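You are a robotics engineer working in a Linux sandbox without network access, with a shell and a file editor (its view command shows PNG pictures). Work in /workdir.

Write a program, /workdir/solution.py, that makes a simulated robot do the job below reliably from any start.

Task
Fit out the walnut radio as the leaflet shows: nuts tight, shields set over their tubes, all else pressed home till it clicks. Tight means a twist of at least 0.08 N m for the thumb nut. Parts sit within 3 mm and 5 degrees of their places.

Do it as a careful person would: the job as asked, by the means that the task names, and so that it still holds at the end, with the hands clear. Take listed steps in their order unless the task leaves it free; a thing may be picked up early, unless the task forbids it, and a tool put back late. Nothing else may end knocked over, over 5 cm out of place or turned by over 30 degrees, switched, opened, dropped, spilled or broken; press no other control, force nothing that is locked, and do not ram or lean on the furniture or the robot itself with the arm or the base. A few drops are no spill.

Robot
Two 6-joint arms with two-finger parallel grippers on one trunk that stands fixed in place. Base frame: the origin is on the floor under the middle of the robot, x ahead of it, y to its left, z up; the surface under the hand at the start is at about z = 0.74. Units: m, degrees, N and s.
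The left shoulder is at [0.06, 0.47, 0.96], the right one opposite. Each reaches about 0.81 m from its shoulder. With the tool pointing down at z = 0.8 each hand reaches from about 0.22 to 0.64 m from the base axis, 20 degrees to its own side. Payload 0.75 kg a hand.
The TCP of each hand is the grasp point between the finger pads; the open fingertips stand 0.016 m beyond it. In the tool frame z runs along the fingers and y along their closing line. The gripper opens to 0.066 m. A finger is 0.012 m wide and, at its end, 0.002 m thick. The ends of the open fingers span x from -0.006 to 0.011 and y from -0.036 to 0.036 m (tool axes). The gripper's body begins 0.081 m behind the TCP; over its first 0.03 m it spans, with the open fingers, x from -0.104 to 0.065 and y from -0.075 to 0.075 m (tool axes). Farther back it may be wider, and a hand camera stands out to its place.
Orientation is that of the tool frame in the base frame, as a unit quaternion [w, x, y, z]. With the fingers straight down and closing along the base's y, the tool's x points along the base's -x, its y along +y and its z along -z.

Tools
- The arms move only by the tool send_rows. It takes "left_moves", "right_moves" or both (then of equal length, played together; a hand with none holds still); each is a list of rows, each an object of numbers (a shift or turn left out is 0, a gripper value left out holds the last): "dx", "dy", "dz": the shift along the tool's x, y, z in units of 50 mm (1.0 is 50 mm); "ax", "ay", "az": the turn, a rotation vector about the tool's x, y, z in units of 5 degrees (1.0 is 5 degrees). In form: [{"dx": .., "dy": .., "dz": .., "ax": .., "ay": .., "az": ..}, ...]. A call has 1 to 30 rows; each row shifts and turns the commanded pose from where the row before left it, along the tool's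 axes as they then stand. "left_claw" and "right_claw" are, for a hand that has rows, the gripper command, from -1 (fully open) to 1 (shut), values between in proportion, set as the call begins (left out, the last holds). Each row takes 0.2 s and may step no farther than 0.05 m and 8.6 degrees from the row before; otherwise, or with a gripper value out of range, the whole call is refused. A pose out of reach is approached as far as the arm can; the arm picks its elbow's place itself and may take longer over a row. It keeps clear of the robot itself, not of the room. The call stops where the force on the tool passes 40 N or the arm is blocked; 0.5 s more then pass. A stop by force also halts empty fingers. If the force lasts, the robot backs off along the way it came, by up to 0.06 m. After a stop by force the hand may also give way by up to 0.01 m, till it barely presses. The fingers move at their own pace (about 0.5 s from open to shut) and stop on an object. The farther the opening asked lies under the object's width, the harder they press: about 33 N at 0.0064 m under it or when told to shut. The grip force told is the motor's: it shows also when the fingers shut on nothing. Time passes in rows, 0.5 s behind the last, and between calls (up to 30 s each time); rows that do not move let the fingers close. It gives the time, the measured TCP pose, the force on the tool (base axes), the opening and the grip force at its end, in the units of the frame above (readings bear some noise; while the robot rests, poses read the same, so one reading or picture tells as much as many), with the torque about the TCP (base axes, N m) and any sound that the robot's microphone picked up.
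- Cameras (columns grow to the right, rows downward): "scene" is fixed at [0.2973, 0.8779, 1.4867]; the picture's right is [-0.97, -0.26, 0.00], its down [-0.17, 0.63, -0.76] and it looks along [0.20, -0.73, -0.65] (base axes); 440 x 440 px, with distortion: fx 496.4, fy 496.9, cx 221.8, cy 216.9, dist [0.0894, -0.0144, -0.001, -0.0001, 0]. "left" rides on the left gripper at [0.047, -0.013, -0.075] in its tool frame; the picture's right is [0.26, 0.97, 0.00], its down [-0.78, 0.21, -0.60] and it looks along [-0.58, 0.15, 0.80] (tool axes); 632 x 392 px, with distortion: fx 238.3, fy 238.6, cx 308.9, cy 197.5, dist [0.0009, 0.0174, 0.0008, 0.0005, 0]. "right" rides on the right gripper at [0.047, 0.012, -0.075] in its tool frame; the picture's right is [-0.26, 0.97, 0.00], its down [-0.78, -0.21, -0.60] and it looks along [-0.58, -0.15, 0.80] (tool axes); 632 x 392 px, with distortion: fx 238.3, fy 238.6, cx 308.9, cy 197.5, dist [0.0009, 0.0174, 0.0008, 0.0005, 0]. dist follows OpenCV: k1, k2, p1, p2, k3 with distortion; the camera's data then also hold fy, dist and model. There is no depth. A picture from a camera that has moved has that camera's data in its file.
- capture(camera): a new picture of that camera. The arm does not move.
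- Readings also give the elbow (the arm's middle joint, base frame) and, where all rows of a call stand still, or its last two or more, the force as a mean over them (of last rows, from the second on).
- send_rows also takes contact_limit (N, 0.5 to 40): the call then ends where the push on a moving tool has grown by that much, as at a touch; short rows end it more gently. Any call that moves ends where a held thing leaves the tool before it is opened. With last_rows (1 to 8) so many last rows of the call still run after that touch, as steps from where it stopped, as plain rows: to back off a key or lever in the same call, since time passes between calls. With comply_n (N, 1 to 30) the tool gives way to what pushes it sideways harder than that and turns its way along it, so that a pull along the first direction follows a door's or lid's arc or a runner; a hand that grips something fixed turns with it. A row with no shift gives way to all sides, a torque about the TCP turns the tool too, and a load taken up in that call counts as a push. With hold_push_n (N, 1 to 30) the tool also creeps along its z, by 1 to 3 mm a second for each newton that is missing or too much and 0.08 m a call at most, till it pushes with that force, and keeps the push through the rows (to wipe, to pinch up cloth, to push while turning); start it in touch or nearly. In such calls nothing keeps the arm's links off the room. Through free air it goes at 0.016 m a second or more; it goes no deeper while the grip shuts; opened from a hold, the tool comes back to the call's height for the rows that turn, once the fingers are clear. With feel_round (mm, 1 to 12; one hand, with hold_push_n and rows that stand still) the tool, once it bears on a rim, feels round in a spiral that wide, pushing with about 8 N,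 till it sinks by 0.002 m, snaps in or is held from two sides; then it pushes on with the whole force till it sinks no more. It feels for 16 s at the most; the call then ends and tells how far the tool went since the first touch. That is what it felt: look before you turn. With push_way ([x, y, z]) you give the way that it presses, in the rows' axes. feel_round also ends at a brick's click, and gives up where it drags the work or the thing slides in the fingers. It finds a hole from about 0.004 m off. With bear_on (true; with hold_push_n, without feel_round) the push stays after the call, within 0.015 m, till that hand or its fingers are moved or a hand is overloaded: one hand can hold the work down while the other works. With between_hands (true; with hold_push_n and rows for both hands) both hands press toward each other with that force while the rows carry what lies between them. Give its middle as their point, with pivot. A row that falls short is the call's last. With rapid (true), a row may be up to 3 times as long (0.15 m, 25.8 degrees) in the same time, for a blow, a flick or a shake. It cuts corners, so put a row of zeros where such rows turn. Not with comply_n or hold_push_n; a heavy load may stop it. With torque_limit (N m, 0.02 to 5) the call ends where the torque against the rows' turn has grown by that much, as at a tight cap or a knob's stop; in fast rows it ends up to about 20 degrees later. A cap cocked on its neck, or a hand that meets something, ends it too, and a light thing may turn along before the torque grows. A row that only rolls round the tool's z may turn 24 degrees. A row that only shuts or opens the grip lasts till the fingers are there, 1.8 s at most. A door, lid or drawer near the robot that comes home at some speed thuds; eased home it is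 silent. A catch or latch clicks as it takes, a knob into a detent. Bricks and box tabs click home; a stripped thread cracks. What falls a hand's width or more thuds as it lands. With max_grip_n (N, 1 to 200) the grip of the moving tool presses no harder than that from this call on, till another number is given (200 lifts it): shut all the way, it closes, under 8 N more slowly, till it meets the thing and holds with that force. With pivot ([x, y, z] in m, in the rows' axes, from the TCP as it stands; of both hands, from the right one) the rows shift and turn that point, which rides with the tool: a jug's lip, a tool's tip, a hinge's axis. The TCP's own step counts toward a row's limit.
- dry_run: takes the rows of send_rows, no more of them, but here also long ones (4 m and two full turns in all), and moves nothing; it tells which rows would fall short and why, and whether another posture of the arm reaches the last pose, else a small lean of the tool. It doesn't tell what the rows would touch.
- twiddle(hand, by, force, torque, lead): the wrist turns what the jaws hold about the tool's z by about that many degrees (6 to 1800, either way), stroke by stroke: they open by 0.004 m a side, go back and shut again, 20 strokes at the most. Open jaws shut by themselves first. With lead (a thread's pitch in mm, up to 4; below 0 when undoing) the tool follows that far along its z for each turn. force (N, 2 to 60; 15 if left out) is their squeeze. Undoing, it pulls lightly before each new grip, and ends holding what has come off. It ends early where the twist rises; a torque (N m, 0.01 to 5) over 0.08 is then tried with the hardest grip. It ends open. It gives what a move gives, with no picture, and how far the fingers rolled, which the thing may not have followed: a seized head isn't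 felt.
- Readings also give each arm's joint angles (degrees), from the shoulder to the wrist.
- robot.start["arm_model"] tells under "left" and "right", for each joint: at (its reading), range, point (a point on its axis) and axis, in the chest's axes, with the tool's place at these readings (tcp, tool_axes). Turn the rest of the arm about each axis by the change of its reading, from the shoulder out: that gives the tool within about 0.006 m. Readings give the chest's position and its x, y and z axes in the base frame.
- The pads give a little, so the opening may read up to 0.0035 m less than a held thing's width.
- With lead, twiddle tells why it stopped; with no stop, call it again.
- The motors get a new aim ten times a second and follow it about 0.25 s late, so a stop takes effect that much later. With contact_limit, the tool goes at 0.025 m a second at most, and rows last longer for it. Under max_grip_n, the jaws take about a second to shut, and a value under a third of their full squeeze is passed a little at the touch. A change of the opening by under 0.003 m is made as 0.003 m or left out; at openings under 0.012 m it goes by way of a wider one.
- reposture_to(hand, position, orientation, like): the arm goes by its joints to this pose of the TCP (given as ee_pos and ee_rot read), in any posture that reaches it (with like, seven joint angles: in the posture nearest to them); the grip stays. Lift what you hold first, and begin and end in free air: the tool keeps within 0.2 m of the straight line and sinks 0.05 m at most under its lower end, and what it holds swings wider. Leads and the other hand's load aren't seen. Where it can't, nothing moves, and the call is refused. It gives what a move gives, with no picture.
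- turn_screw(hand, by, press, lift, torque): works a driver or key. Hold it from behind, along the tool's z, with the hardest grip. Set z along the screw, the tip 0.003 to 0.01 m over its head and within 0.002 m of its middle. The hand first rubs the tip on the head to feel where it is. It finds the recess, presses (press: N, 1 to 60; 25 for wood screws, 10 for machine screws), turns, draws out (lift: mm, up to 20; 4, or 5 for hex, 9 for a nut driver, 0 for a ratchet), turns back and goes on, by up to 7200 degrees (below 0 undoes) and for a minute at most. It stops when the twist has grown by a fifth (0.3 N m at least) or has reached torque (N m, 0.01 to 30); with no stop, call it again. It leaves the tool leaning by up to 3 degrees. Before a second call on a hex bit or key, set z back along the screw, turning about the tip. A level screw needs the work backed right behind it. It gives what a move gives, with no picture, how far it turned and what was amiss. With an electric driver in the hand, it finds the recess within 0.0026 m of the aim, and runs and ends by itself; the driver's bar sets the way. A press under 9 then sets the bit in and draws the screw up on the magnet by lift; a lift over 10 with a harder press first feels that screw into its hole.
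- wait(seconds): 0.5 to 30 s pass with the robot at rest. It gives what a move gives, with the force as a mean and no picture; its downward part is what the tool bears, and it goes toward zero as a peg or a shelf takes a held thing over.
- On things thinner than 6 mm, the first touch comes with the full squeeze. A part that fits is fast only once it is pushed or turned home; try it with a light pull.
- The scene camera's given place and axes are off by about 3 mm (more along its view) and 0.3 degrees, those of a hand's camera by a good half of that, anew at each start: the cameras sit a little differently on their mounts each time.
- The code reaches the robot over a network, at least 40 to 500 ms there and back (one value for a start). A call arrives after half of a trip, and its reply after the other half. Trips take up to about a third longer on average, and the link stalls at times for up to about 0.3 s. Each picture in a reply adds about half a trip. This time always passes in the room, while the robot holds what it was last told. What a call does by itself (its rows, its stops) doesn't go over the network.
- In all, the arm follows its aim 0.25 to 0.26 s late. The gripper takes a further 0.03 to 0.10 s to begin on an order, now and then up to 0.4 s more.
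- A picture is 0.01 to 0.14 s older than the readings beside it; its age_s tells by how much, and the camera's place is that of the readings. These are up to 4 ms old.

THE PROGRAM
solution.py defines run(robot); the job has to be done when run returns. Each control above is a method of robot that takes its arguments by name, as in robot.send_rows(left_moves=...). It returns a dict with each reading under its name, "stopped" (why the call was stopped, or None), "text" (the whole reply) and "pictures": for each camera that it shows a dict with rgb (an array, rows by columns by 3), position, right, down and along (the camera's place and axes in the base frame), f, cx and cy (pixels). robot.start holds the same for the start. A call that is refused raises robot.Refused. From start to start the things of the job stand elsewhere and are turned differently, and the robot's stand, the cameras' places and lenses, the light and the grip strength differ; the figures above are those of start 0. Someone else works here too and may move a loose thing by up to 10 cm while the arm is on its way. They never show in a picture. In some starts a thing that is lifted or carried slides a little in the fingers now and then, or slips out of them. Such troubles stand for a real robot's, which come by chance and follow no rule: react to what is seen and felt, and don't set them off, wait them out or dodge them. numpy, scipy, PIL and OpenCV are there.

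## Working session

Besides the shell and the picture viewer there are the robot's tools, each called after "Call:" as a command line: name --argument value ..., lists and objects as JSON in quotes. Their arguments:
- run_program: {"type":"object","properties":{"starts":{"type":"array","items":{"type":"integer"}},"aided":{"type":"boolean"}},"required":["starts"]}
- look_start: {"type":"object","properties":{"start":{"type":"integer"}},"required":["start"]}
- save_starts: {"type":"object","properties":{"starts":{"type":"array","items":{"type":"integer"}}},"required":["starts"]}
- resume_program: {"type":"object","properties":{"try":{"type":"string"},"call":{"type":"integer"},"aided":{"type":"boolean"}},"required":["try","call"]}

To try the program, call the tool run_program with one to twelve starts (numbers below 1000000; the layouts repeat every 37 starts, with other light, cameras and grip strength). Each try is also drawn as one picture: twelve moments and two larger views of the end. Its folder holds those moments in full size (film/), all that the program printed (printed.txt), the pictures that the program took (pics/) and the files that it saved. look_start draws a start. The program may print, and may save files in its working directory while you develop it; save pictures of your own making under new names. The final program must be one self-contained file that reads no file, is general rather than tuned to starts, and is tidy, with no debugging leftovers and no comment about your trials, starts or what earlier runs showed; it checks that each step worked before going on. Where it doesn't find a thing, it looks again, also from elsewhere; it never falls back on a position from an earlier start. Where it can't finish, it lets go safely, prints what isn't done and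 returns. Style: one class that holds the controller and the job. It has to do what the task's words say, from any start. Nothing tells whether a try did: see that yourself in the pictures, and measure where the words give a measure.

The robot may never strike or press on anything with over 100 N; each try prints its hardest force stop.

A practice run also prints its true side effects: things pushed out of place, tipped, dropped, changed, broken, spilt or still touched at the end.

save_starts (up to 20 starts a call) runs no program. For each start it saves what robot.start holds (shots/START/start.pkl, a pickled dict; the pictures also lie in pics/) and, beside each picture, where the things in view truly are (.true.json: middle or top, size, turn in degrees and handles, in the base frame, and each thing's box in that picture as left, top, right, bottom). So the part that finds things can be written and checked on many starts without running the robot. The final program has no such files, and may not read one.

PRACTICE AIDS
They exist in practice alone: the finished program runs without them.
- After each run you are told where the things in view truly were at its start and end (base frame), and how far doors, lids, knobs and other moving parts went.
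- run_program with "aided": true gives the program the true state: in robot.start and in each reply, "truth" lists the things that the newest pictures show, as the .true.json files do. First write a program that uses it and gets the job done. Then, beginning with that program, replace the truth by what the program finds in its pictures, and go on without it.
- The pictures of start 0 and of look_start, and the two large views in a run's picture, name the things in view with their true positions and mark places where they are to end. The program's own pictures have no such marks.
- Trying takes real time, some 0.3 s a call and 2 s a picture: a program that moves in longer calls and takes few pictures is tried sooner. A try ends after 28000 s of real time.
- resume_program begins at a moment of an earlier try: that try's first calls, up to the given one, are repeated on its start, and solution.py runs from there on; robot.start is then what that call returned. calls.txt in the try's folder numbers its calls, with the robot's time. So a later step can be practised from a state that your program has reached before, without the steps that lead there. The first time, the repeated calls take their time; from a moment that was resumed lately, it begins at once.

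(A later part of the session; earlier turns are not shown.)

```bash
cd /workdir && cat src/g_job.py src/z_run.py
```

```text
    # ------------------------------------------------------------ picking up and putting down

    def measure_resting(self, part, reach):
        """Looks for a part within reach of where it is thought to stand or lie."""
        guesses = [part.frame]
        spread = [3 * MM, 3 * MM, 2 * MM, 0.3 * DEG, 0.3 * DEG, 5 * DEG if part.kind.bent and part.seat is None else 1e-4]
        if fallen(part.frame):
            guesses, spread = stirred(part.kind, part.frame), FALLEN_SPREAD
        fit = self.sight(self.look(), part, guesses, grid((reach, MM), (reach, MM), (2 * MM, 2 * MM)), spread)
        if not fit.good:
            raise RuntimeError("it isn't where it was seen")
        part.frame = fit.frame

    def measure_load(self, view, doubt=0.3, margin=0.11, jolted=False):
        """Measures how the load sits in the fingers, within this doubt (mm and degrees) of how it sat.
        If that fits the picture better by margin, it is taken to have slid or swung between them;
        a tall part may swing far when it is jolted, and the horn by its own weight."""
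        part, tool, pads = self.load, self.tool_at(view.hand, view.joints), pose(PAD)
        swing = 45 if part.kind.bent else 24 if jolted and part.kind.tall else 9
        frame, spread = tool @ part.held, np.array([MM, MM, MM, DEG, DEG, DEG if part.kind.bent else 1e-4])
        guesses = [tool @ nudged(pads, (0, 0, 0, 0, angle, 0)) @ inverse(pads) @ part.held
                   for angle in grid((swing * DEG, 3 * DEG))[:, 0]]
        firm = self.sight(view, part, [frame], grid(0, 0, 0), doubt * spread)
        loose = self.sight(view, part, guesses, grid((6 * MM, MM), 0, (6 * MM, MM)) @ tool[:3, :3].T, 2 * spread)
        fit = loose if loose.worth > max(firm.worth + margin, 0.7) else firm
        if fit.share > 0.35:
            part.held = inverse(tool) @ fit.frame
        return fit

    def grasp(self, part, tilt, swing, rise=0.0):
        """Grips a part, looking at it twice on the way in. The tool leans more if the reach needs it."""
        kind, seen = part.kind, part.frame

        def near(share):
            point = carry(part.frame, (kind.grip + rise) * UP)
            veer = pointing(part.frame) - pointing(seen) if fallen(seen) else 0
            tools = [self.holding(self.hand, point, tilt + more, swing + veer) for more in np.arange(0, 12) * DEG]
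            tool = next((tool for tool in tools if self.reaches(self.hand, tool)), tools[0])
            return shifted(tool, share * retreat(kind, tool))

        self.travel(near(1), **self.jaws(kind.width + 0.016))
        self.measure_resting(part, 0.016)
        try:
            self.go(near(0.55), 0.01)
            self.measure_resting(part, 0.005)
            self.go(near(0.1), 0.006)
            self.settle(near(0), PAD, 1.3 * MM, 1.5 * MM)
            self.grip(0, max_grip_n=200)
            if abs(self.opening() - kind.width) > 4.5 * MM:
                raise RuntimeError("the fingers didn't close on it")
        except RuntimeError:
            self.grip(kind.width + 0.016)
            self.go(near(1), 0.008)
            raise
        held = inverse(self.tool()) @ part.frame
        part.held, self.load = shifted(held, (0, -carry(held, kind.grip * UP)[1], 0)), part

    def take(self, part, hold):
        self.use(hold.hand)
        self.anchor()
        self.grasp(part, hold.tilt, hold.swing, hold.rise)
        self.shift(0.04 * UP)
        self.measure_load(self.look(), 1.5, margin=0.05)

    def upright(self, axes, foot):
        """The tool's pose near these axes that holds the load upright with its foot at a point."""
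        held = self.load.held
        axes = turn(np.cross(axes @ held[:3, 2], UP)) @ axes
        return pose(foot - axes @ held[:3, 3], axes)

    def let_go(self):
        """Takes the strain off the load, opens the fingers and lifts them clear."""
        part = self.load
        self.follow([self.joints[self.hand]], push=2)
        frame, self.load = self.tool() @ part.held, None
        part.frame = frame if fallen(frame) else pose(frame[:3, 3], about_z(yaw_of(frame)))
        if part.seat is not None:
            self.seat(part, part.seat[:2, 3] / MM, part.kind.rest, yaw_of(frame))
        self.grip(part.kind.width + 0.014)
        self.shift(retreat(part.kind, self.tool()))

    def set_down(self, spots):
        """Stands the load on the handiest of these points."""
        part = self.load
        hold = self.best_stand(self.hand, part.kind, part.held, spots)
        spot = hold.foot
        self.travel(self.upright(hold.axes, spot + 0.03 * UP))
        self.measure_load(self.look(), jolted=True)
        self.go(self.upright(hold.axes, spot + 5 * MM * UP), 0.006)
        self.follow(self.line(self.tool(), self.upright(hold.axes, spot - 3 * MM * UP), 2 * MM), push=0.5)
        self.let_go()
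        part.frame[2, 3] = spot[2]

    def put_away(self):
        """Stands the load on the table. A fallen part that can't be stood from this hold is laid down handier."""
        part, spots = self.load, self.free_spots(self.load.kind.shape.radius)
        lay = self.best_lay(self.hand, part.kind, part.held, self.layings(part.kind) if fallen(part.frame) else ())
        if self.best_stand(self.hand, part.kind, part.held, spots).cost <= lay.cost:
            self.set_down(spots)
            return
        self.travel(shifted(lay.tool, 0.03 * UP))
        self.go(shifted(lay.tool, 5 * MM * UP), 0.006)
        self.follow(self.line(self.tool(), shifted(lay.tool, -2 * MM * UP), 2 * MM), push=0.5)
        self.let_go()

    def right(self, part):
        """Stands a part up that has fallen over, if the hands can get at it."""
        for _ in range(3):
            hold = self.plan_righting(part) if fallen(part.frame) else None
            if hold is None or hold.cost > 150:
                return
            self.take(part, hold)
            self.put_away()

    # ------------------------------------------------------------ putting a part in its place

    def load_height(self):
        return carry(self.tool(), self.load.held[:3, 3])[2] - PANEL

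    def lower(self, axes, at, offset):
        """Lowers the load into its place, with a wiggle if it catches; tells whether it went in.
        Held up, the soft arm pushes outward, so the aim draws back as it passes below the rim."""
        rim = self.place(at, self.load.kind.entry)
        frame = about_z(self.bearing(self.hand, rim)) * MM

        def over(depth, angle=0.0, wiggle=0.0):
            out, aside = 1.3 * wiggle * np.cos(angle) - 0.3 * max(depth - 0.5, 0), 2.5 * wiggle * np.sin(angle)
            return self.upright(axes, rim + frame @ (offset[0] + out, offset[1] + aside, -depth))

        self.settle(over(-2.5), self.load.held[:3, 3], 0.7 * MM, 2 * MM)
        for way in ([over(depth) for depth in (-1, 0.5, 2, 3.5, 5)],
                    [over(6.5, angle, 1) for angle in np.linspace(np.pi, 5 * np.pi, 13)] + [over(6.5)]):
            self.follow([self.readings_for(self.hand, tool) for tool in way], push=0.1)
            if self.load_height() < self.load.kind.entry - 3.5 * MM:
                return True
        return False

    def sink(self, tool):
        """Lets the load down to this pose, in which it rests; tells by a look whether it got there."""
        level = self.load.kind.rest + 3.5 * MM
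        self.follow(self.line(self.tool(), tool, 3 * MM), push=0.3)
        if self.load_height() > level - MM:
            self.follow([self.readings_for(self.hand, tool)], push=5)
        self.measure_load(self.look(), margin=0.16)
        return self.load_height() < level

    def set_in(self, at, tries):
        """Steers the load over its place and lowers it in. If it lands on the rim, it is lifted and tried again."""
        kind = self.load.kind
        axes = self.best_stand(self.hand, kind, self.load.held, [self.place(at, kind.home)]).axes

        def over(height):
            return self.upright(axes, self.place(at, height))

        self.travel(over(kind.above + 0.03))
        for height in sorted({kind.above + 0.014, kind.above + 0.006, kind.entry + 0.006}, reverse=True):
            view = self.look()
            self.measure_load(view)
            if not kind.bent:
                self.follow_radio(view)
            self.go(over(height), 0.006)
        for attempt, offset in enumerate(tries):
            view = self.look()
            self.measure_load(view, margin=0.07 if attempt else 0.11, jolted=attempt > 0)
            self.learn_panel(view)
            if self.lower(axes, at, offset) and self.sink(over(kind.rest)):
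                self.seat(self.load, at, kind.rest)
                return
            self.drive(self.line(self.tool(), over(kind.entry + 5 * MM), 4 * MM))
        self.drive(self.line(self.tool(), over(kind.above + 0.02), 0.008))
        raise RuntimeError("it won't go into its place")

    def draw_radio(self, at):
        """Draws the radio a little toward its front by the bare shaft at this place, with one finger behind it.
        The pull slants toward the middle, which turns the radio more and shifts it less, and a little upward."""
        slant = yaw_of(self.radio()) + np.sign(at[1]) * 25 * DEG
        way, point = -about_z(slant)[:, 0], self.place(at, SHAFT_GRIP)
        holds = [(hand, attitude(slant + side * 90 * DEG, tilt)) for hand, side, tilt in product(HANDS, (1, -1), TILTS)]
        hand, axes = min(holds, key=lambda hold: hold[1][2, 2] + self.strain(hold[0], pose(point - hold[1] @ PAD, hold[1]), 0.024, [0.03 * way]))
        self.use(hand)

        def over(height):
            return pose(self.place(at, SHAFT_GRIP + height) - axes @ PAD, axes)

        self.travel(over(0.03), **self.jaws(0.024))
        self.follow_radio(self.look())
        self.go(over(0.006), 0.006)
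        self.settle(over(0), PAD, 1.5 * MM, 1.5 * MM)
        self.grip(0, max_grip_n=200)
        force, drawn, stopped = 13, 0.0, None
        while drawn < 0.012 and force < 24 and not stopped:
            stopped = self.follow([self.readings_for(hand, shifted(over(0), (drawn + 0.005) * way))], force, way + 0.3 * UP)
            before, drawn = drawn, (self.tool() - over(0))[:3, 3] @ way
            force += 2 * (drawn < before + 2.5 * MM)
        self.anchor()
        self.grip(0.024)
        self.shift(0.12 * UP)
        self.find_radio(forget=True)

    def make_room(self, parts):
        """Draws the radio forward, by a few centimetres at most, while these parts all stand too close behind it to be gripped."""
        for _ in range(7):
            x, y, _ = carry(inverse(self.radio()), [part.frame[:3, 3] for part in parts]).T
            moved = twist_between(self.first_radio, self.radio())
            bare = [at for name, at in STEPS if name in ("dial", "knob") and not self.seated(name, at)]
            if (not bare or x.min() < CABINET[0] or np.hypot(*moved[:2]) > 0.028 or abs(moved[5]) > 20 * DEG
                    or any(self.best_hold(hand, part.kind, part.frame[:3, 3], tilt).cost < 8
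                           for part, hand, tilt in product(parts, HANDS, TILTS)) or np.abs(y).min() > CABINET[1] + 0.02):
                return
            self.draw_radio(min(bare, key=lambda at: abs(at[1] * MM - y[0])))

    def fetch(self, name, at):
        """Takes up a part so that it can go to its place, by way of the table if one hold won't do for both."""
        for part in self.parts:
            self.right(part)
        parts = [part for part in self.parts if part.name == name and part.seat is None and not fallen(part.frame)]
        if not parts:
            raise RuntimeError("it isn't to be seen, or lies where it can't be righted")
        self.make_room(parts)
        goal = self.place(at, parts[0].kind.home)
        plan = self.plan_carry(parts, goal)
        if plan.cost > 12 and not parts[0].kind.bent:
            relay = self.plan_relay(parts, goal)
            if relay.cost + 3 < plan.cost:
                self.take(relay.part, relay.hold)
                self.set_down([relay.goal])
                plan = self.plan_carry([relay.part], goal)
        if plan.cost > 150:
            raise RuntimeError("no hand can bring it to its place")
        self.take(plan.part, plan.hold)

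    # ------------------------------------------------------------ making it fast

    def clicks_owed(self):
        """How many clicks the step at hand still lacks: its own, and one for each part that came out again."""
        return 1 + sum(sound.count("pop") - sound.count("snap") for sound in self.sounds)

    def press(self):
        """Presses the load down, harder each time and following it if it slides, till it clicks; then eases off."""
        start = self.tool()
        for push in (8, 14, 20, 26, 30, 33, 33):
            sunk = start[2, 3] - self.tool()[2, 3]
            stopped = self.follow([self.readings_for(self.hand, shifted(start, -(sunk + 1.5 * MM) * UP))], push=push)
            if stopped or self.clicks_owed() < 1 or sunk > 8 * MM:
                break
        self.follow([self.joints[self.hand]] * 5, push=np.linspace(3 if stopped else push, 3, 6)[1:])

    def arc(self, point, tilt, first, last):
        """The joint readings that swing the pads about the upright through a point."""
        swings = np.linspace(first, last, int(abs(last - first) / (7 * DEG)) + 2)[1:]
        return [self.readings_for(self.hand, self.holding(self.hand, point, tilt, swing)) for swing in swings]

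    def swing_about(self, point):
        """How far the tool is now swung off the arm's plane through a point."""
        x, y = self.tool()[:2, 1]
        return (np.arctan2(-x, y) - self.bearing(self.hand, point) + np.pi) % (2 * np.pi) - np.pi

    def screw(self, nut, at):
        """Turns a nut down stroke by stroke, till it shows at the foot of its stud and its twist has
        stopped two strokes. The looks between also follow the radio, which creeps under the strokes."""
        hand, tilt, swing = self.plan_screwing(self.place(at, nut.kind.home + nut.kind.grip))
        self.use(hand)
        above = self.holding(hand, self.place(at, nut.kind.rest + 0.034), tilt, 0)
        self.travel(above, **self.jaws(0.03))
        stops = 0
        for _ in range(int(2 * NUT_TURNS * np.pi / swing / 3)):
            height = self.inspect(nut)
            if height > nut.kind.home + 0.8 * MM:
                stops = 0
            if stops >= 2:
                return
            point = self.place(at, height + 7 * MM)

            def swung(last, **options):
                return self.follow(self.arc(point, tilt, self.swing_about(point), last), **options) or ""

            self.go(self.holding(hand, point, tilt, 0), 0.006)
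            for _ in range(3):
                swung(swing, pause=3, **self.jaws(0.03))
                stopped = swung(-swing, push=2, pause=5, max_grip_n=NUT_GRIP, torque_limit=NUT_TWIST, **self.jaws(0))
                stops += "torque" in stopped
                if stops > 2 or "force" in stopped:
                    break
            swung(0, pause=3, **self.jaws(0.03))
            self.go(above, 0.008)
        raise RuntimeError("it doesn't get tight")

    def horn_angle(self, horn):
        """Looks at the horn from above; returns how far it has still to turn. It goes the long way
        round, which keeps its bell off the hand."""
        foot = horn.frame[:3, 3]
        point = foot - 0.17 * about_z(self.bearing(self.hand, foot))[:, 0]
        self.travel(self.raised(self.holding(self.hand, np.r_[point[:2], 1.07], 10 * DEG, 0), PANEL), **self.jaws(FULL_OPENING))
        view = self.look()
        self.learn_panel(view, (8, 5, 3, 2))
        for reach in (30, 180):
            guesses = [horn.frame @ pose(rotation=about_z(yaw)) for yaw in grid((reach * DEG, 2 * DEG))[:, 0]]
            fit = self.sight(view, horn, guesses, grid((2 * MM, MM), (2 * MM, MM), 0), [MM, MM, MM, 0.5 * DEG, 0.5 * DEG, 3 * DEG])
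            if fit.score + fit.share > 0.88:
                self.seat(horn, DRIVER_CUP, horn.kind.rest, yaw_of(fit.frame))
                return (np.pi - yaw_of(horn.seat) + 1) % (2 * np.pi) - 1
        raise RuntimeError("it isn't where it was put")

    def turn_horn(self, horn):
        """Turns the horn in its socket till its bell faces the front, and presses it home."""
        for _ in range(9):
            angle = self.horn_angle(horn)
            if abs(angle) < 3 * DEG and self.clicks_owed() < 1:
                return
            tilt, first, last = self.plan_stroke(horn, angle + (self.clicks_owed() < 1) * np.sign(angle) * 2 * DEG)
            self.grasp(horn, tilt, first)
            self.follow(self.arc(carry(self.tool(), PAD), tilt, first, last), push=4)
            if abs(angle) < 15 * DEG:
                self.press()
            self.let_go()
        raise RuntimeError("it won't turn and click")

    def seat(self, part, at, height, yaw=0.0):
        """Notes that a part stands in its place, and so moves with the radio."""
        part.seat = pose((at[0] * MM, at[1] * MM, height), about_z(yaw - yaw_of(self.radio())))
        part.frame = self.radio() @ part.seat

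    def inspect(self, part, reach=6 * MM):
        """Makes sure by a look that a part stands in its place; returns its foot's height over the panel."""
        view = self.look()
        self.follow_radio(view, 0.3)
        fit = self.sight(view, part, [part.frame], grid((2 * MM, MM), (2 * MM, MM), (reach, MM)), [MM, MM, 2 * MM, DEG, DEG, 1e-4])
        if not fit.good:
            raise RuntimeError("it doesn't show in its place")
        return fit.frame[2, 3] - PANEL

    def revisit(self, part):
        """Looks from close by whether a part that was let go in its place is still there. If not, it is loose again."""
        kind = part.kind
        foot = part.frame[:3, 3] + (kind.shape.height - kind.grip + 0.025) * UP
        hold = min((self.best_hold(hand, kind, foot, tilt) for hand, tilt in product(HANDS, TILTS)), key=lambda hold: hold.cost)
        self.use(hold.hand)
        self.travel(self.holding(hold.hand, foot + kind.grip * UP, hold.tilt, hold.swing), **self.jaws(kind.width + 0.016))
        try:
            self.inspect(part, 0.018)
        except RuntimeError:
            part.seat = None
            raise

    def fasten(self, part, at):
        """Presses or screws a part home that has been set in its place, and lets it go."""
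        clicks = part.name not in ("nut", "shield")
        if not self.load and not part.kind.bent:
            self.revisit(part)
        if clicks and not part.kind.bent and self.clicks_owed() > 0:
            if not self.load:
                hold = self.plan_carry([part], part.frame[:3, 3]).hold
                self.use(hold.hand)
                self.grasp(part, hold.tilt, hold.swing)
                if np.linalg.norm(part.frame[:3, 3] - self.place(at, part.kind.rest)) > 5 * MM:
                    part.seat = None
                    self.shift(0.03 * UP)
                    raise RuntimeError("it stood on the rim")
            self.press()
        if self.load:
            self.let_go()
        if part.name == "nut":
            self.screw(part, at)
        if part.kind.bent:
            self.turn_horn(part)
        if clicks and self.clicks_owed() > 0:
            raise RuntimeError("it didn't click")
        self.seat(part, at, part.kind.home, yaw_of(part.frame))
        self.inspect(part)

    # ------------------------------------------------------------ the job

    def free_hand(self):
        """Lets go of the load in its place or on the table; the horn goes back to where it stood."""
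        if self.load and abs(self.opening() - self.load.kind.width) > 5 * MM:
            self.load = None
        if self.load and self.load.seat is not None:
            self.let_go()
        elif self.load and self.load.kind.bent:
            self.set_down([self.load.frame[:3, 3]])
        elif self.load:
            self.put_away()

    def recover(self, attempt):
        """Gets ready to try a step again. The horn can't stand on the table, so it stays in the hand."""
        self.sag[self.hand] = SAG.copy()
        self.anchor()
        if self.load and self.load.kind.bent and self.load.seat is None and self.opening() > self.load.kind.width - 5 * MM:
            return
        self.free_hand()
        self.find_radio(forget=True)
        self.survey(attempt, toppled=True)
        self.find_leaflet()

    def seated(self, name, at):
        """The part of this name that stands at this place, if there is one."""
        return next((part for part in self.parts if part.name == name and part.seat is not None
                     and np.allclose(part.seat[:2, 3], np.multiply(at, MM))), None)

    def fit(self, name, at):
        """Does one step of the leaflet, trying again where something goes wrong."""
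        self.sounds.clear()
        for attempt in range(ATTEMPTS):
            try:
                if attempt:
                    self.recover(attempt)
                if not self.seated(name, at):
                    if not self.load:
                        self.fetch(name, at)
                    self.set_in(at, np.roll(RETRY_OFFSETS, -4 * attempt, 0)[:6])
                self.fasten(self.seated(name, at), at)
                return
            except (RuntimeError, self.robot.Refused) as trouble:
                self.report(f"{name}: {trouble}")
        raise RuntimeError(f"the {name} can't be fitted")

    def prepare(self):
        for self.hand in HANDS[::-1]:
            self.anchor()
        for self.hand in HANDS[::-1]:
            self.go(self.facing((0.33, 0.45, 1.05), 10))
        for hand in HANDS:
            self.use(hand)
            self.calibrate()
        self.first_radio = self.radio()
        self.find_leaflet()
        self.survey()

    def report(self, text):
        print(text)

    def finish(self):
        """Leaves the working hand empty and clear of the bench."""
        try:
            if self.load:
                self.anchor()
                self.free_hand()
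            self.park()
        except (RuntimeError, self.robot.Refused) as trouble:
            self.report(f"The hand couldn't be taken clear: {trouble}")

    def work(self):
        try:
            self.prepare()
            for name, at in STEPS:
                self.fit(name, at)
                self.done += 1
        except (RuntimeError, self.robot.Refused) as trouble:
            self.report(f"Stopped, as {trouble}. Not fitted: " + ", ".join(name for name, _ in STEPS[self.done:]))
        self.finish()


def run(robot):
    RadioFitter(robot).work()
```

```bash
cd /workdir && cat src/d_cls.py src/e_find.py
```

```text
class RadioFitter:
    """Controls both arms and does the job. One hand works at a time while the other is parked.

    A step that doesn't work out raises RuntimeError, and the part is then tried afresh.
    """

    def __init__(self, robot):
        self.robot = robot
        self.state = robot.start
        chest = np.array(self.state["chest position"]).round(3)
        self.shoulder = {h: chest + self.state["arm_model"][h]["point"][1] for h in HANDS}
        self.mount = {h: pose(np.array(at) * MM, turn(np.array(by) * DEG)) for h, (at, by) in CAMERA_MOUNT.items()}
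        self.joints = {h: self.read_joints(h) for h in HANDS}
        self.aim = {h: None for h in HANDS}
        self.sag = {h: SAG.copy() for h in HANDS}
        # One filter holds both arms' errors and, last, the radio's x, y and yaw.
        self.belief = np.r_[np.zeros(30), 0.52, 0, 0]
        self.doubt = np.diag(np.r_[ARM_SPREAD, ARM_SPREAD, 0, 0, 0] ** 2)
        self.panel_edges, self.cups = panel_model()
        self.hand = HANDS[0]
        self.first_radio = None
        self.leaflet = None
        self.parts = []
        self.boards = []
        self.load = None
        self.sounds = []
        self.done = 0

    # ------------------------------------------------------------ where the arms are

    def read_joints(self, hand):
        w, x, y, z = self.state[hand + "_ee_rot"]
        tool = pose(self.state[hand + "_ee_pos"], Rotation.from_quat([x, y, z, w]).as_matrix())
        return joints_for(self.shoulder[hand], tool)

    def errors(self, hand, belief=None):
        belief = self.belief if belief is None else belief
        return belief[:15] if hand == "left" else belief[15:30]

    def tool_at(self, hand, joints, belief=None):
        """Where the tool truly is at these joint readings."""
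        errors = self.errors(hand, belief)
        return shifted(forward(self.shoulder[hand], joints + errors[:6])[0], errors[6:9])

    def tool(self):
        return self.tool_at(self.hand, self.joints[self.hand])

    def lens(self, hand, belief=None):
        """The camera's true pose in the tool frame."""
        return nudged(self.mount[hand], self.errors(hand, belief)[9:])

    def readings_for(self, hand, tool):
        errors = self.errors(hand)
        return joints_for(self.shoulder[hand], shifted(tool, -errors[6:9])) - errors[:6]

    def reaches(self, hand, tool, elbow=0.0):
        """Whether a pose is within the joints' limits, with the elbow bent by this much at least."""
        joints = self.readings_for(hand, tool)
        return (joints > JOINT_LOW).all() and (joints < JOINT_HIGH).all() and joints[2] > elbow

    def bearing(self, hand, point):
        x, y = point[:2] - self.shoulder[hand][:2]
        return np.arctan2(y, x)

    def opening(self):
        return self.state[self.hand + "_gripper_width"]

    def radio(self, belief=None):
        x, y, yaw = (self.belief if belief is None else belief)[30:]
        return pose((x, y, PANEL), about_z(yaw))

    def place(self, at, height):
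        """The point at this height over a place on the panel, which is given in mm."""
        return carry(self.radio(), (at[0] * MM, at[1] * MM, height))

    # ------------------------------------------------------------ moving

    def note(self, reply):
        self.state = reply
        self.joints = {h: self.read_joints(h) for h in HANDS}
        self.sounds.append(reply.get("heard", ""))

    def resting_lead(self, joints):
        reach = UPPER_ARM * np.sin(joints[1] + ELBOW_OFFSET) + FOREARM * np.sin(joints[1] + joints[2])
        return self.sag[self.hand] + SAG_PER_REACH * reach

    def anchor(self):
        """Gives the arm its commanded pose outright, as rows can only step on from the last one."""
        joints = self.joints[self.hand]
        aim = self.aim[self.hand] = forward(self.shoulder[self.hand], joints + self.resting_lead(joints))[0]
        x, y, z, w = Rotation.from_matrix(aim[:3, :3]).as_quat().tolist()
        self.note(self.robot.reposture_to(hand=self.hand, position=aim[:3, 3].tolist(), orientation=[w, x, y, z],
                                          like=list(self.state[self.hand + "_joint angles"])))

    def command(self, aims, **options):
        """Sends the commanded pose through these poses; returns why a call stopped, if one did."""
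        rows, last = [], self.aim[self.hand]
        for aim in aims:
            twist = twist_between(last, aim)
            count = int(max(np.linalg.norm(twist[:3]) / 0.048, np.linalg.norm(twist[3:]) / (8.4 * DEG))) + 1
            for k in range(count):
                row = np.r_[twist[:3] @ turn(twist[3:] * k / count) / 0.05, twist[3:] / (5 * DEG)] / count
                rows.append(dict(zip(("dx", "dy", "dz", "ax", "ay", "az"), row.tolist())))
            last = aim
        for first in range(0, len(rows), 30):
            self.note(self.robot.send_rows(**{self.hand + "_moves": rows[first:first + 30]}, **options))
            stopped = self.state["stopped"]
            if stopped:
                self.anchor()
                return stopped
        self.aim[self.hand] = last
        return None

    def follow(self, way, push=0.0, toward=-UP, pause=0, **options):
        """Moves through these joint readings, each command leading by the joints' sag and play.

        With push (N, or one for each) the commands also lead by what makes the pads bear that hard, down or toward.
        Without it they end in the middle of the play, so that the arm doesn't creep on.
        """
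        shoulder, last = self.shoulder[self.hand], self.joints[self.hand]
        play = np.clip(joints_for(shoulder, self.aim[self.hand]) - last - self.resting_lead(last), -PLAY, PLAY)
        aims = [self.aim[self.hand]] * pause
        for joints, force in zip(way, np.broadcast_to(push, len(way))):
            moving = np.abs(joints - last) > 0.04 * DEG
            play, last = np.where(moving, np.sign(joints - last) * PLAY, play), np.where(moving, joints, last)
            tool, origins, axes = forward(shoulder, joints + self.errors(self.hand)[:6])
            load = force * np.cross(axes, carry(tool, PAD) - origins) @ toward / STIFFNESS
            resting = joints + self.resting_lead(joints) + load
            aims.append(forward(shoulder, resting + play)[0])
        aims += [aims[-1]] * 2 + [forward(shoulder, resting)[0]] * (0 if force else 2)
        return self.command(aims, **options)

    def line(self, start, end, step=0.03):
        """The joint readings along a straight move of the tool."""
        twist = twist_between(start, end)
        count = int(max(np.linalg.norm(twist[:3]) / step, np.linalg.norm(twist[3:]) / (6 * DEG))) + 1
        return [self.readings_for(self.hand, nudged(start, twist * k / count)) for k in range(1, count + 1)]

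    def drive(self, way, **options):
        """A move through free air. What the joints fall short by at its end is taken for sag."""
        stopped = self.follow(way, **options)
        if stopped:
            raise RuntimeError(stopped)
        sag = self.sag[self.hand] + SAG_LEARNING * np.clip(way[-1] - self.joints[self.hand], -0.5 * DEG, 0.5 * DEG)
        self.sag[self.hand] = np.clip(sag, SAG - SAG_RANGE, SAG + SAG_RANGE)

    def go(self, tool, step=0.03, **options):
        if not self.reaches(self.hand, tool):
            raise RuntimeError("it is out of reach")
        self.drive(self.line(self.tool(), tool, step), **options)

    def shift(self, way):
        self.drive(self.line(self.tool(), shifted(self.tool(), way), 0.008))

    def settle(self, tool, point, across, along):
        """Corrects the tool's pose till a point of it lies this near its goal, level and in height, or nearly so."""
        nearest = np.inf
        for slack in (1, 1, 1, 1.2, 1.4, 1.6, 1.8, 2):
            self.go(tool, 4 * MM)
            miss = carry(self.tool(), point) - carry(tool, point)
            if np.hypot(*miss[:2]) < slack * across and abs(miss[2]) < slack * along:
                return
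            nearest = min(nearest, np.linalg.norm(miss))
            if nearest > 4 * MM and slack > 1.3:
                raise RuntimeError("something is in the way")

    def jaws(self, opening):
        """The option of a call that sets the fingers to this opening."""
        return {self.hand + "_claw": float(np.clip(1 - 2 * opening / FULL_OPENING, -1, 1))}

    def grip(self, opening, **options):
        self.command([self.aim[self.hand]] * 3, **self.jaws(opening), **options)

    # ------------------------------------------------------------ looking

    def look(self):
        return self.view_of(self.hand, self.robot.capture(camera=self.hand)["pictures"][self.hand], self.opening())

    def view_of(self, hand, shot, opening):
        view = picture(shot)
        view.hand, view.opening = hand, opening
        view.joints = joints_for(self.shoulder[hand], view.read @ inverse(self.mount[hand]))
        for piece in FINGER:
            for side in (1, -1):
                corners = (piece + (0, opening / 2, 0)) * (1, side, 1)
                paint_hull(view, view.fingers, carry(inverse(self.lens(hand)), corners), 6)
        return view

    def camera(self, view, belief=None):
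        return self.tool_at(view.hand, view.joints, belief) @ self.lens(view.hand, belief)

    def cover(self, view, behind=None):
        """The pixels taken up by the fingers and the known parts, or by those in front of one part."""
        cover, to_camera = view.fingers.copy(), inverse(self.camera(view))
        frames = [to_camera @ (self.tool_at(view.hand, view.joints) @ part.held if part is self.load else part.frame)
                  for part in self.parts]
        ranges = [np.linalg.norm(carry(frame, (0, 0, part.kind.grip))) for part, frame in zip(self.parts, frames)]
        limit = min([np.inf] + [r for part, r in zip(self.parts, ranges) if part is behind])
        for part, frame, distance in zip(self.parts, frames, ranges):
            if distance < limit:
                paint_hull(view, cover, carry(frame, part.kind.shape.rims[::3, :3]), 2)
        return cover

    def scale_rings(self, view, shape, frame):
        """The pixels of the rings painted round the shafts, which look like a dial's rim, but for those behind a body."""
        rings, body, to_camera = np.zeros_like(view.fingers), np.zeros_like(view.fingers), inverse(self.camera(view))
        for point in carry(to_camera @ self.radio(), self.panel_edges[self.panel_edges[:, 12] == RIDGE, :3]):
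            if point[2] > 0.04:
                cv2.circle(rings, pixels(view, point).round().astype(int).tolist(), round(2.1 * MM * view.focal[0] / point[2]), 1, -1)
        paint_hull(view, body, carry(to_camera @ frame, shape.rims[::3, :3]), 2)
        return rings > body

    def learn(self, view, place, outline, cover, reaches, least, start=None):
        """Fits a model whose pose in the camera's frame follows from the filter's state. If the
        share of its edges that was found is at least this, the filter learns from it."""
        prior = place(self.belief)
        slopes = np.array([twist_between(prior, place(self.belief + step)) for step in np.eye(33) * 1e-5]).T / 1e-5
        jitter = np.array([twist_between(prior, pose(s[:3], turn(s[3:])) @ prior) for s in np.diag(VIEW_SPREAD)])
        spread = slopes @ self.doubt @ slopes.T + jitter.T @ jitter
        fit = fit_edges(view, prior, spread, outline, cover, reaches, start)
        fit.good = fit.share > least and fit.count > (20 if start is None else 70)
        if fit.good:
            gain = self.doubt @ slopes.T @ np.linalg.inv(spread)
            self.belief = self.belief + gain @ twist_between(prior, fit.frame)
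            self.doubt = self.doubt - gain @ (spread - fit.spread) @ gain.T
            for part in self.parts:
                if part.seat is not None:
                    part.frame = self.radio() @ part.seat
        return fit

    def learn_panel(self, view, reaches=(5, 3, 2), start=None):
        def outline(eye):
            return self.panel_edges[~behind_cups(self.panel_edges[:, :3], eye, self.cups)]

        return self.learn(view, lambda belief: inverse(self.camera(view, belief)) @ self.radio(belief),
                          outline, self.cover(view), reaches, 0.55, start)

    def learn_fingers(self, view):
        return self.learn(view, lambda belief: inverse(self.lens(view.hand, belief)), lambda eye: finger_model(view.opening),
                          np.zeros_like(view.fingers), (12, 10, 6, 4, 3, 2), 0.8)

    def spot_radio(self, view):
        """Searches a picture for the panel's pattern; returns its x, y and yaw."""
        pitch = 2
        x, y = np.mgrid[150:951:pitch, -500:601:pitch]
        points = carry(inverse(self.camera(view)), np.stack([x * MM, y * MM, np.full(x.shape, PANEL)], -1))
        seen = in_sight(view, points, view.fingers).astype(np.float32)
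        top = blotches(sample(view.image, pixels(view, points)), seen)
        best = -np.inf, None
        for yaw in np.arange(-30, 31, 2.5) * DEG:
            pattern = panel_pattern(yaw, pitch)
            match = cv2.matchTemplate(top, blotches(pattern, np.ones(pattern.shape[:2], np.float32)), cv2.TM_CCORR)
            row, column = np.add(np.unravel_index(match.argmax(), match.shape), np.array(pattern.shape[:2]) // 2)
            if match.max() > best[0]:
                best = match.max(), np.array([x[row, column] * MM, y[row, column] * MM, yaw])
        return best[1]

    def acquire(self, view, forget):
        """Finds the panel anywhere in a picture; with forget, the radio's old place counts for nothing."""
        kept = self.belief.copy(), self.doubt.copy()
        place = self.spot_radio(view)
        if forget:
            self.belief[30:] = place
            self.doubt[30:], self.doubt[:, 30:] = 0, 0
            self.doubt[30:, 30:] = np.diag([0.03, 0.03, 10 * DEG]) ** 2
        start = inverse(self.camera(view)) @ pose((place[0], place[1], PANEL), about_z(place[2]))
        fit = self.learn_panel(view, (12, 10, 8, 6, 4, 3, 2), start)
        if not fit.good:
            self.belief, self.doubt = kept
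        return fit

    def follow_radio(self, view, drift=0.5):
        """Learns from a picture of the panel, which may have slid by about drift (mm) or been moved."""
        step = np.diag(np.r_[np.zeros(30), MM, MM, 0.2 * DEG] ** 2)
        kept = self.doubt = self.doubt + step * drift ** 2
        fit = self.learn_panel(view, (8, 5, 3, 2))
        if fit.expected < 25 or fit.share > 0.43 - 6 / fit.expected:
            return
        self.doubt = kept + step * 5 ** 2
        if not self.learn_panel(view, (12, 10, 8, 5, 3, 2)).good:
            self.doubt = kept
            if not self.acquire(view, True).good:
                raise RuntimeError("the radio isn't where it was")

    def sight(self, view, part, guesses, shifts, spread):
        """Measures a part. Each guessed frame is tried with every shift (base axes); fits then start from
        the best few of them and keep within this spread, given in the part's own axes."""
        camera, shape = self.camera(view), part.kind.shape
        cover = self.cover(view, part) | self.scale_rings(view, shape, guesses[len(guesses) // 2])
        field, starts, fits = masked_field(view, cover), [], []

        def scores(frame, shifts):
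            edges = outline_of(shape, inverse(frame)[:3, 3])
            fitting, seen = match_edges(view, field, frame, edges, shifts)
            return fitting / (seen + 15)

        for guess in guesses:
            score = scores(inverse(camera) @ guess, shifts @ camera[:3, :3])
            for _ in range(min(3, len(shifts))):
                best = shifts[score.argmax()]
                starts.append((score.max(), inverse(camera) @ shifted(guess, best)))
                score[np.linalg.norm(shifts - best, axis=1) < 2.5 * MM] = -1
        for _, start in sorted(starts, key=lambda start: -start[0])[:6]:
            fit = fit_edges(view, start, np.diag(spread) ** 2, lambda eye: outline_of(shape, eye), cover, (4, 3, 2, 2))
            fit.score, fit.frame = scores(fit.frame, np.zeros((1, 3)))[0], camera @ fit.frame
            fit.worth, fit.good = fit.score + 0.7 * fit.merit, fit.score + fit.share > 0.76
            fits.append(fit)
        return max(fits, key=lambda fit: fit.worth)

    # ------------------------------------------------------------ getting to know the bench

    def beside_radio(self, offset, *angles):
        return self.facing(self.radio()[:3, 3] * (1, 1 if self.hand == "left" else -1, 1) + offset, *angles)

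    def find_radio(self, forget):
        for offset in RADIO_SPOTS:
            self.travel(self.raised(self.beside_radio(offset, 0, 25), PANEL))
            if self.acquire(self.look(), forget).good:
                return
        raise RuntimeError("the radio isn't to be seen")

    def find_leaflet(self):
        """Searches the scene camera's picture for the leaflet's outline, so that the hands can keep off it."""
        view = picture(self.robot.capture(camera="scene")["pictures"]["scene"])
        field, to_camera = masked_field(view, view.fingers), inverse(view.read)
        edges = np.vstack([edge_set(np.linspace(a, b, 30), unit(b - a), UP) for a, b in zip(LEAFLET, np.roll(LEAFLET, 1, 0))])
        shifts, best = grid((0.15, 0.004), (0.25, 0.004), 0), 0.4
        for yaw in grid((30 * DEG, 2 * DEG))[:, 0]:
            frame = pose(self.radio()[:3, 3] + (0.2, 0, TABLE - PANEL), about_z(yaw))
            fitting, seen = match_edges(view, field, to_camera @ frame, edges, shifts @ to_camera[:3, :3].T)
            scores = fitting / (seen + 15)
            if scores.max() > best:
                best, self.leaflet = scores.max(), shifted(frame, shifts[scores.argmax()])

    def calibrate(self):
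        """Learns the working arm's errors from several looks at the panel and one at the fingers."""
        self.find_radio(forget=self.hand == HANDS[0])
        for spot in PANEL_SPOTS:
            tool = self.beside_radio(*spot)
            if self.reaches(self.hand, tool):
                self.travel(tool)
                self.learn_panel(self.look(), (10, 8, 5, 3, 2))
        self.travel(self.facing((0.40, 0.55, 0.97), 0))
        self.learn_fingers(self.look())

    def table_view(self, view):
        """Adds what a search needs to a view: its tints against the table's, its edges beside the radio,
        and the pixels where the fingers or the leaflet's drawings would mislead a fit."""
        to_camera, cover, view.busy = inverse(self.camera(view)), self.cover(view), view.fingers.copy()
        if self.leaflet is not None:
            paint_hull(view, view.busy, carry(to_camera @ self.leaflet, LEAFLET), 2)
        corners = [(x * CABINET[0], y * CABINET[1], z) for x in (-1, 1) for y in (-1, 1) for z in (0, TABLE - PANEL)]
        paint_hull(view, cover, carry(to_camera @ self.radio(), corners), 2)
        table = carry(to_camera, TABLE_TILES)
        table = table[in_sight(view, table, cover) & (np.linalg.norm(table, axis=1) < 0.55)]
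        view.tints = tints_of(view.image, np.median(sample(view.image, pixels(view, table)), 0))
        view.beside, view.to_camera = masked_field(view, cover), to_camera
        return view

    def search(self, views, kind, rests):
        """Where on the table a part of this kind may rest in one of these frames: scores and frames, best first."""
        spread = np.r_[0.45, 0.1 + 0.2 * np.abs(kind.tint[1:])]
        for view in views:
            likeness = np.exp(-0.5 * (((view.tints - kind.tint) / spread) ** 2).sum(2))
            view.likeness = np.dstack([likeness * view.beside[..., 2], view.beside[..., 2]]).astype(np.float32)
        shifts, found = TILE_SHIFTS, []
        for tile in TABLE_TILES:
            near = [view for view in views if np.linalg.norm(carry(view.to_camera, tile)) < 0.55]
            for frame in (shifted(rest, tile) for rest in rests):
                if near and tint_scores(near, kind.shape, frame, shifts[::8]).max() > 0.2:
                    scores = np.sqrt(tint_scores(near, kind.shape, frame, shifts)) * edge_scores(near, kind.shape, frame, shifts)
                    found.append((scores.max(), shifted(frame, shifts[scores.argmax()])))
        return sorted(found, key=lambda match: -match[0])

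    def search_standing(self, views, kind):
        """The matches for a part that stands upright. The horn's are turned to where they fit best."""
        rests = [pose(kind.stand * UP, about_z(yaw)) for yaw in np.arange(0, 360, 30 if kind.bent else 360) * DEG]
        found = self.search(views, kind, rests)
        for k, (score, frame) in enumerate(found[:5] if kind.bent else ()):
            frames = [frame @ pose(rotation=about_z(yaw)) for yaw in grid((20 * DEG, 4 * DEG))[:, 0]]
            found[k] = score, max(frames, key=lambda each: edge_scores(views, kind.shape, each, TILE_SHIFTS).max())
        return found

    def search_fallen(self, views, kind):
        """The matches for a part on its side. The likeliest places are fitted both ways round in their nearest
        views, and scored by how many more of the part's edge points are found there than missed."""
        rests = [lying(kind, np.zeros(3), yaw) for yaw in np.arange(0, 360, 20) * DEG]
        places, found, shifts = [], [], grid((0.012, 0.002), (0.012, 0.002), 0)
        for _, frame in self.search(views, kind, rests):
            spot = np.r_[carry(frame, kind.shape.middle)[:2], TABLE]
            if len(places) < 8 and self.vacant(kind, frame) and all(np.linalg.norm(spot - place) > 0.03 for place in places):
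                places.append(spot)
                near = [view for view in views if in_sight(view, carry(view.to_camera @ frame, kind.shape.inside), view.busy).all()]
                near.sort(key=lambda view: np.linalg.norm(carry(view.to_camera, spot)))
                for way in (frame, lying(kind, spot, pointing(frame) + np.pi)):
                    fits = [self.sight(view, Record(kind=kind), stirred(kind, way), shifts, FALLEN_SPREAD) for view in near[:4]]
                    found.append((sum(2 * fit.count - fit.expected for fit in fits), way))
        return found

    def vacant(self, kind, frame):
        return self.room(carry(frame, kind.shape.inside), floor=False).min() > 0

    def missing(self):
        """The names of the parts whose places aren't known, each as often as it is lacking."""
        names = [name for name, _ in STEPS]
        for part in self.parts:
            names.remove(part.name)
        return names

    def adopt(self, matches, least):
        """Takes the best matches that score more than least for the parts that are missing."""
        for score, frame, name in sorted(matches, key=lambda match: -match[0]):
            if score > least and name in self.missing() and self.vacant(KINDS[name], frame):
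                self.parts.append(Record(name=name, kind=KINDS[name], frame=frame, seat=None))

    def identify(self, views, toppled):
        """Finds the missing parts in these views; with toppled, tall ones may lie on their sides."""
        views = [self.table_view(view) for view in views]
        standing = [(*match, name) for name in set(self.missing()) for match in self.search_standing(views, KINDS[name])]
        self.adopt(standing, 0.28)
        for name in sorted(set(self.missing())):
            if toppled and KINDS[name].tall and not KINDS[name].bent:
                views = [self.table_view(view) for view in views]
                self.adopt([(*match, name) for match in self.search_fallen(views, KINDS[name])], 200)
        self.adopt(standing, 0.19)

    def survey(self, rounds=1, toppled=False):
        """Finds the parts that are still loose in so many rounds of looks, and in more as long as some don't show."""
        fitted, views = [part for part in self.parts if part.seat is not None], []
        for count, shift in enumerate(SURVEY_SHIFTS if len(fitted) < len(STEPS) else (), 1):
            for hand in sorted(HANDS, key=lambda hand: hand != self.hand):
                self.use(hand)
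                for position, *angles in TABLE_SPOTS:
                    tool = self.facing(np.add(position, shift), *angles)
                    if self.reaches(hand, tool):
                        self.travel(tool, **self.jaws(FULL_OPENING))
                        views.append(self.look())
            if count >= min(rounds, len(SURVEY_SHIFTS)):
                self.parts = list(fitted)
                self.identify(views, toppled)
                if not self.missing():
                    break
        self.boards += [part.frame[:3, 3] for part in self.parts
                        if part.kind.stand and part.seat is None and not fallen(part.frame)]
```

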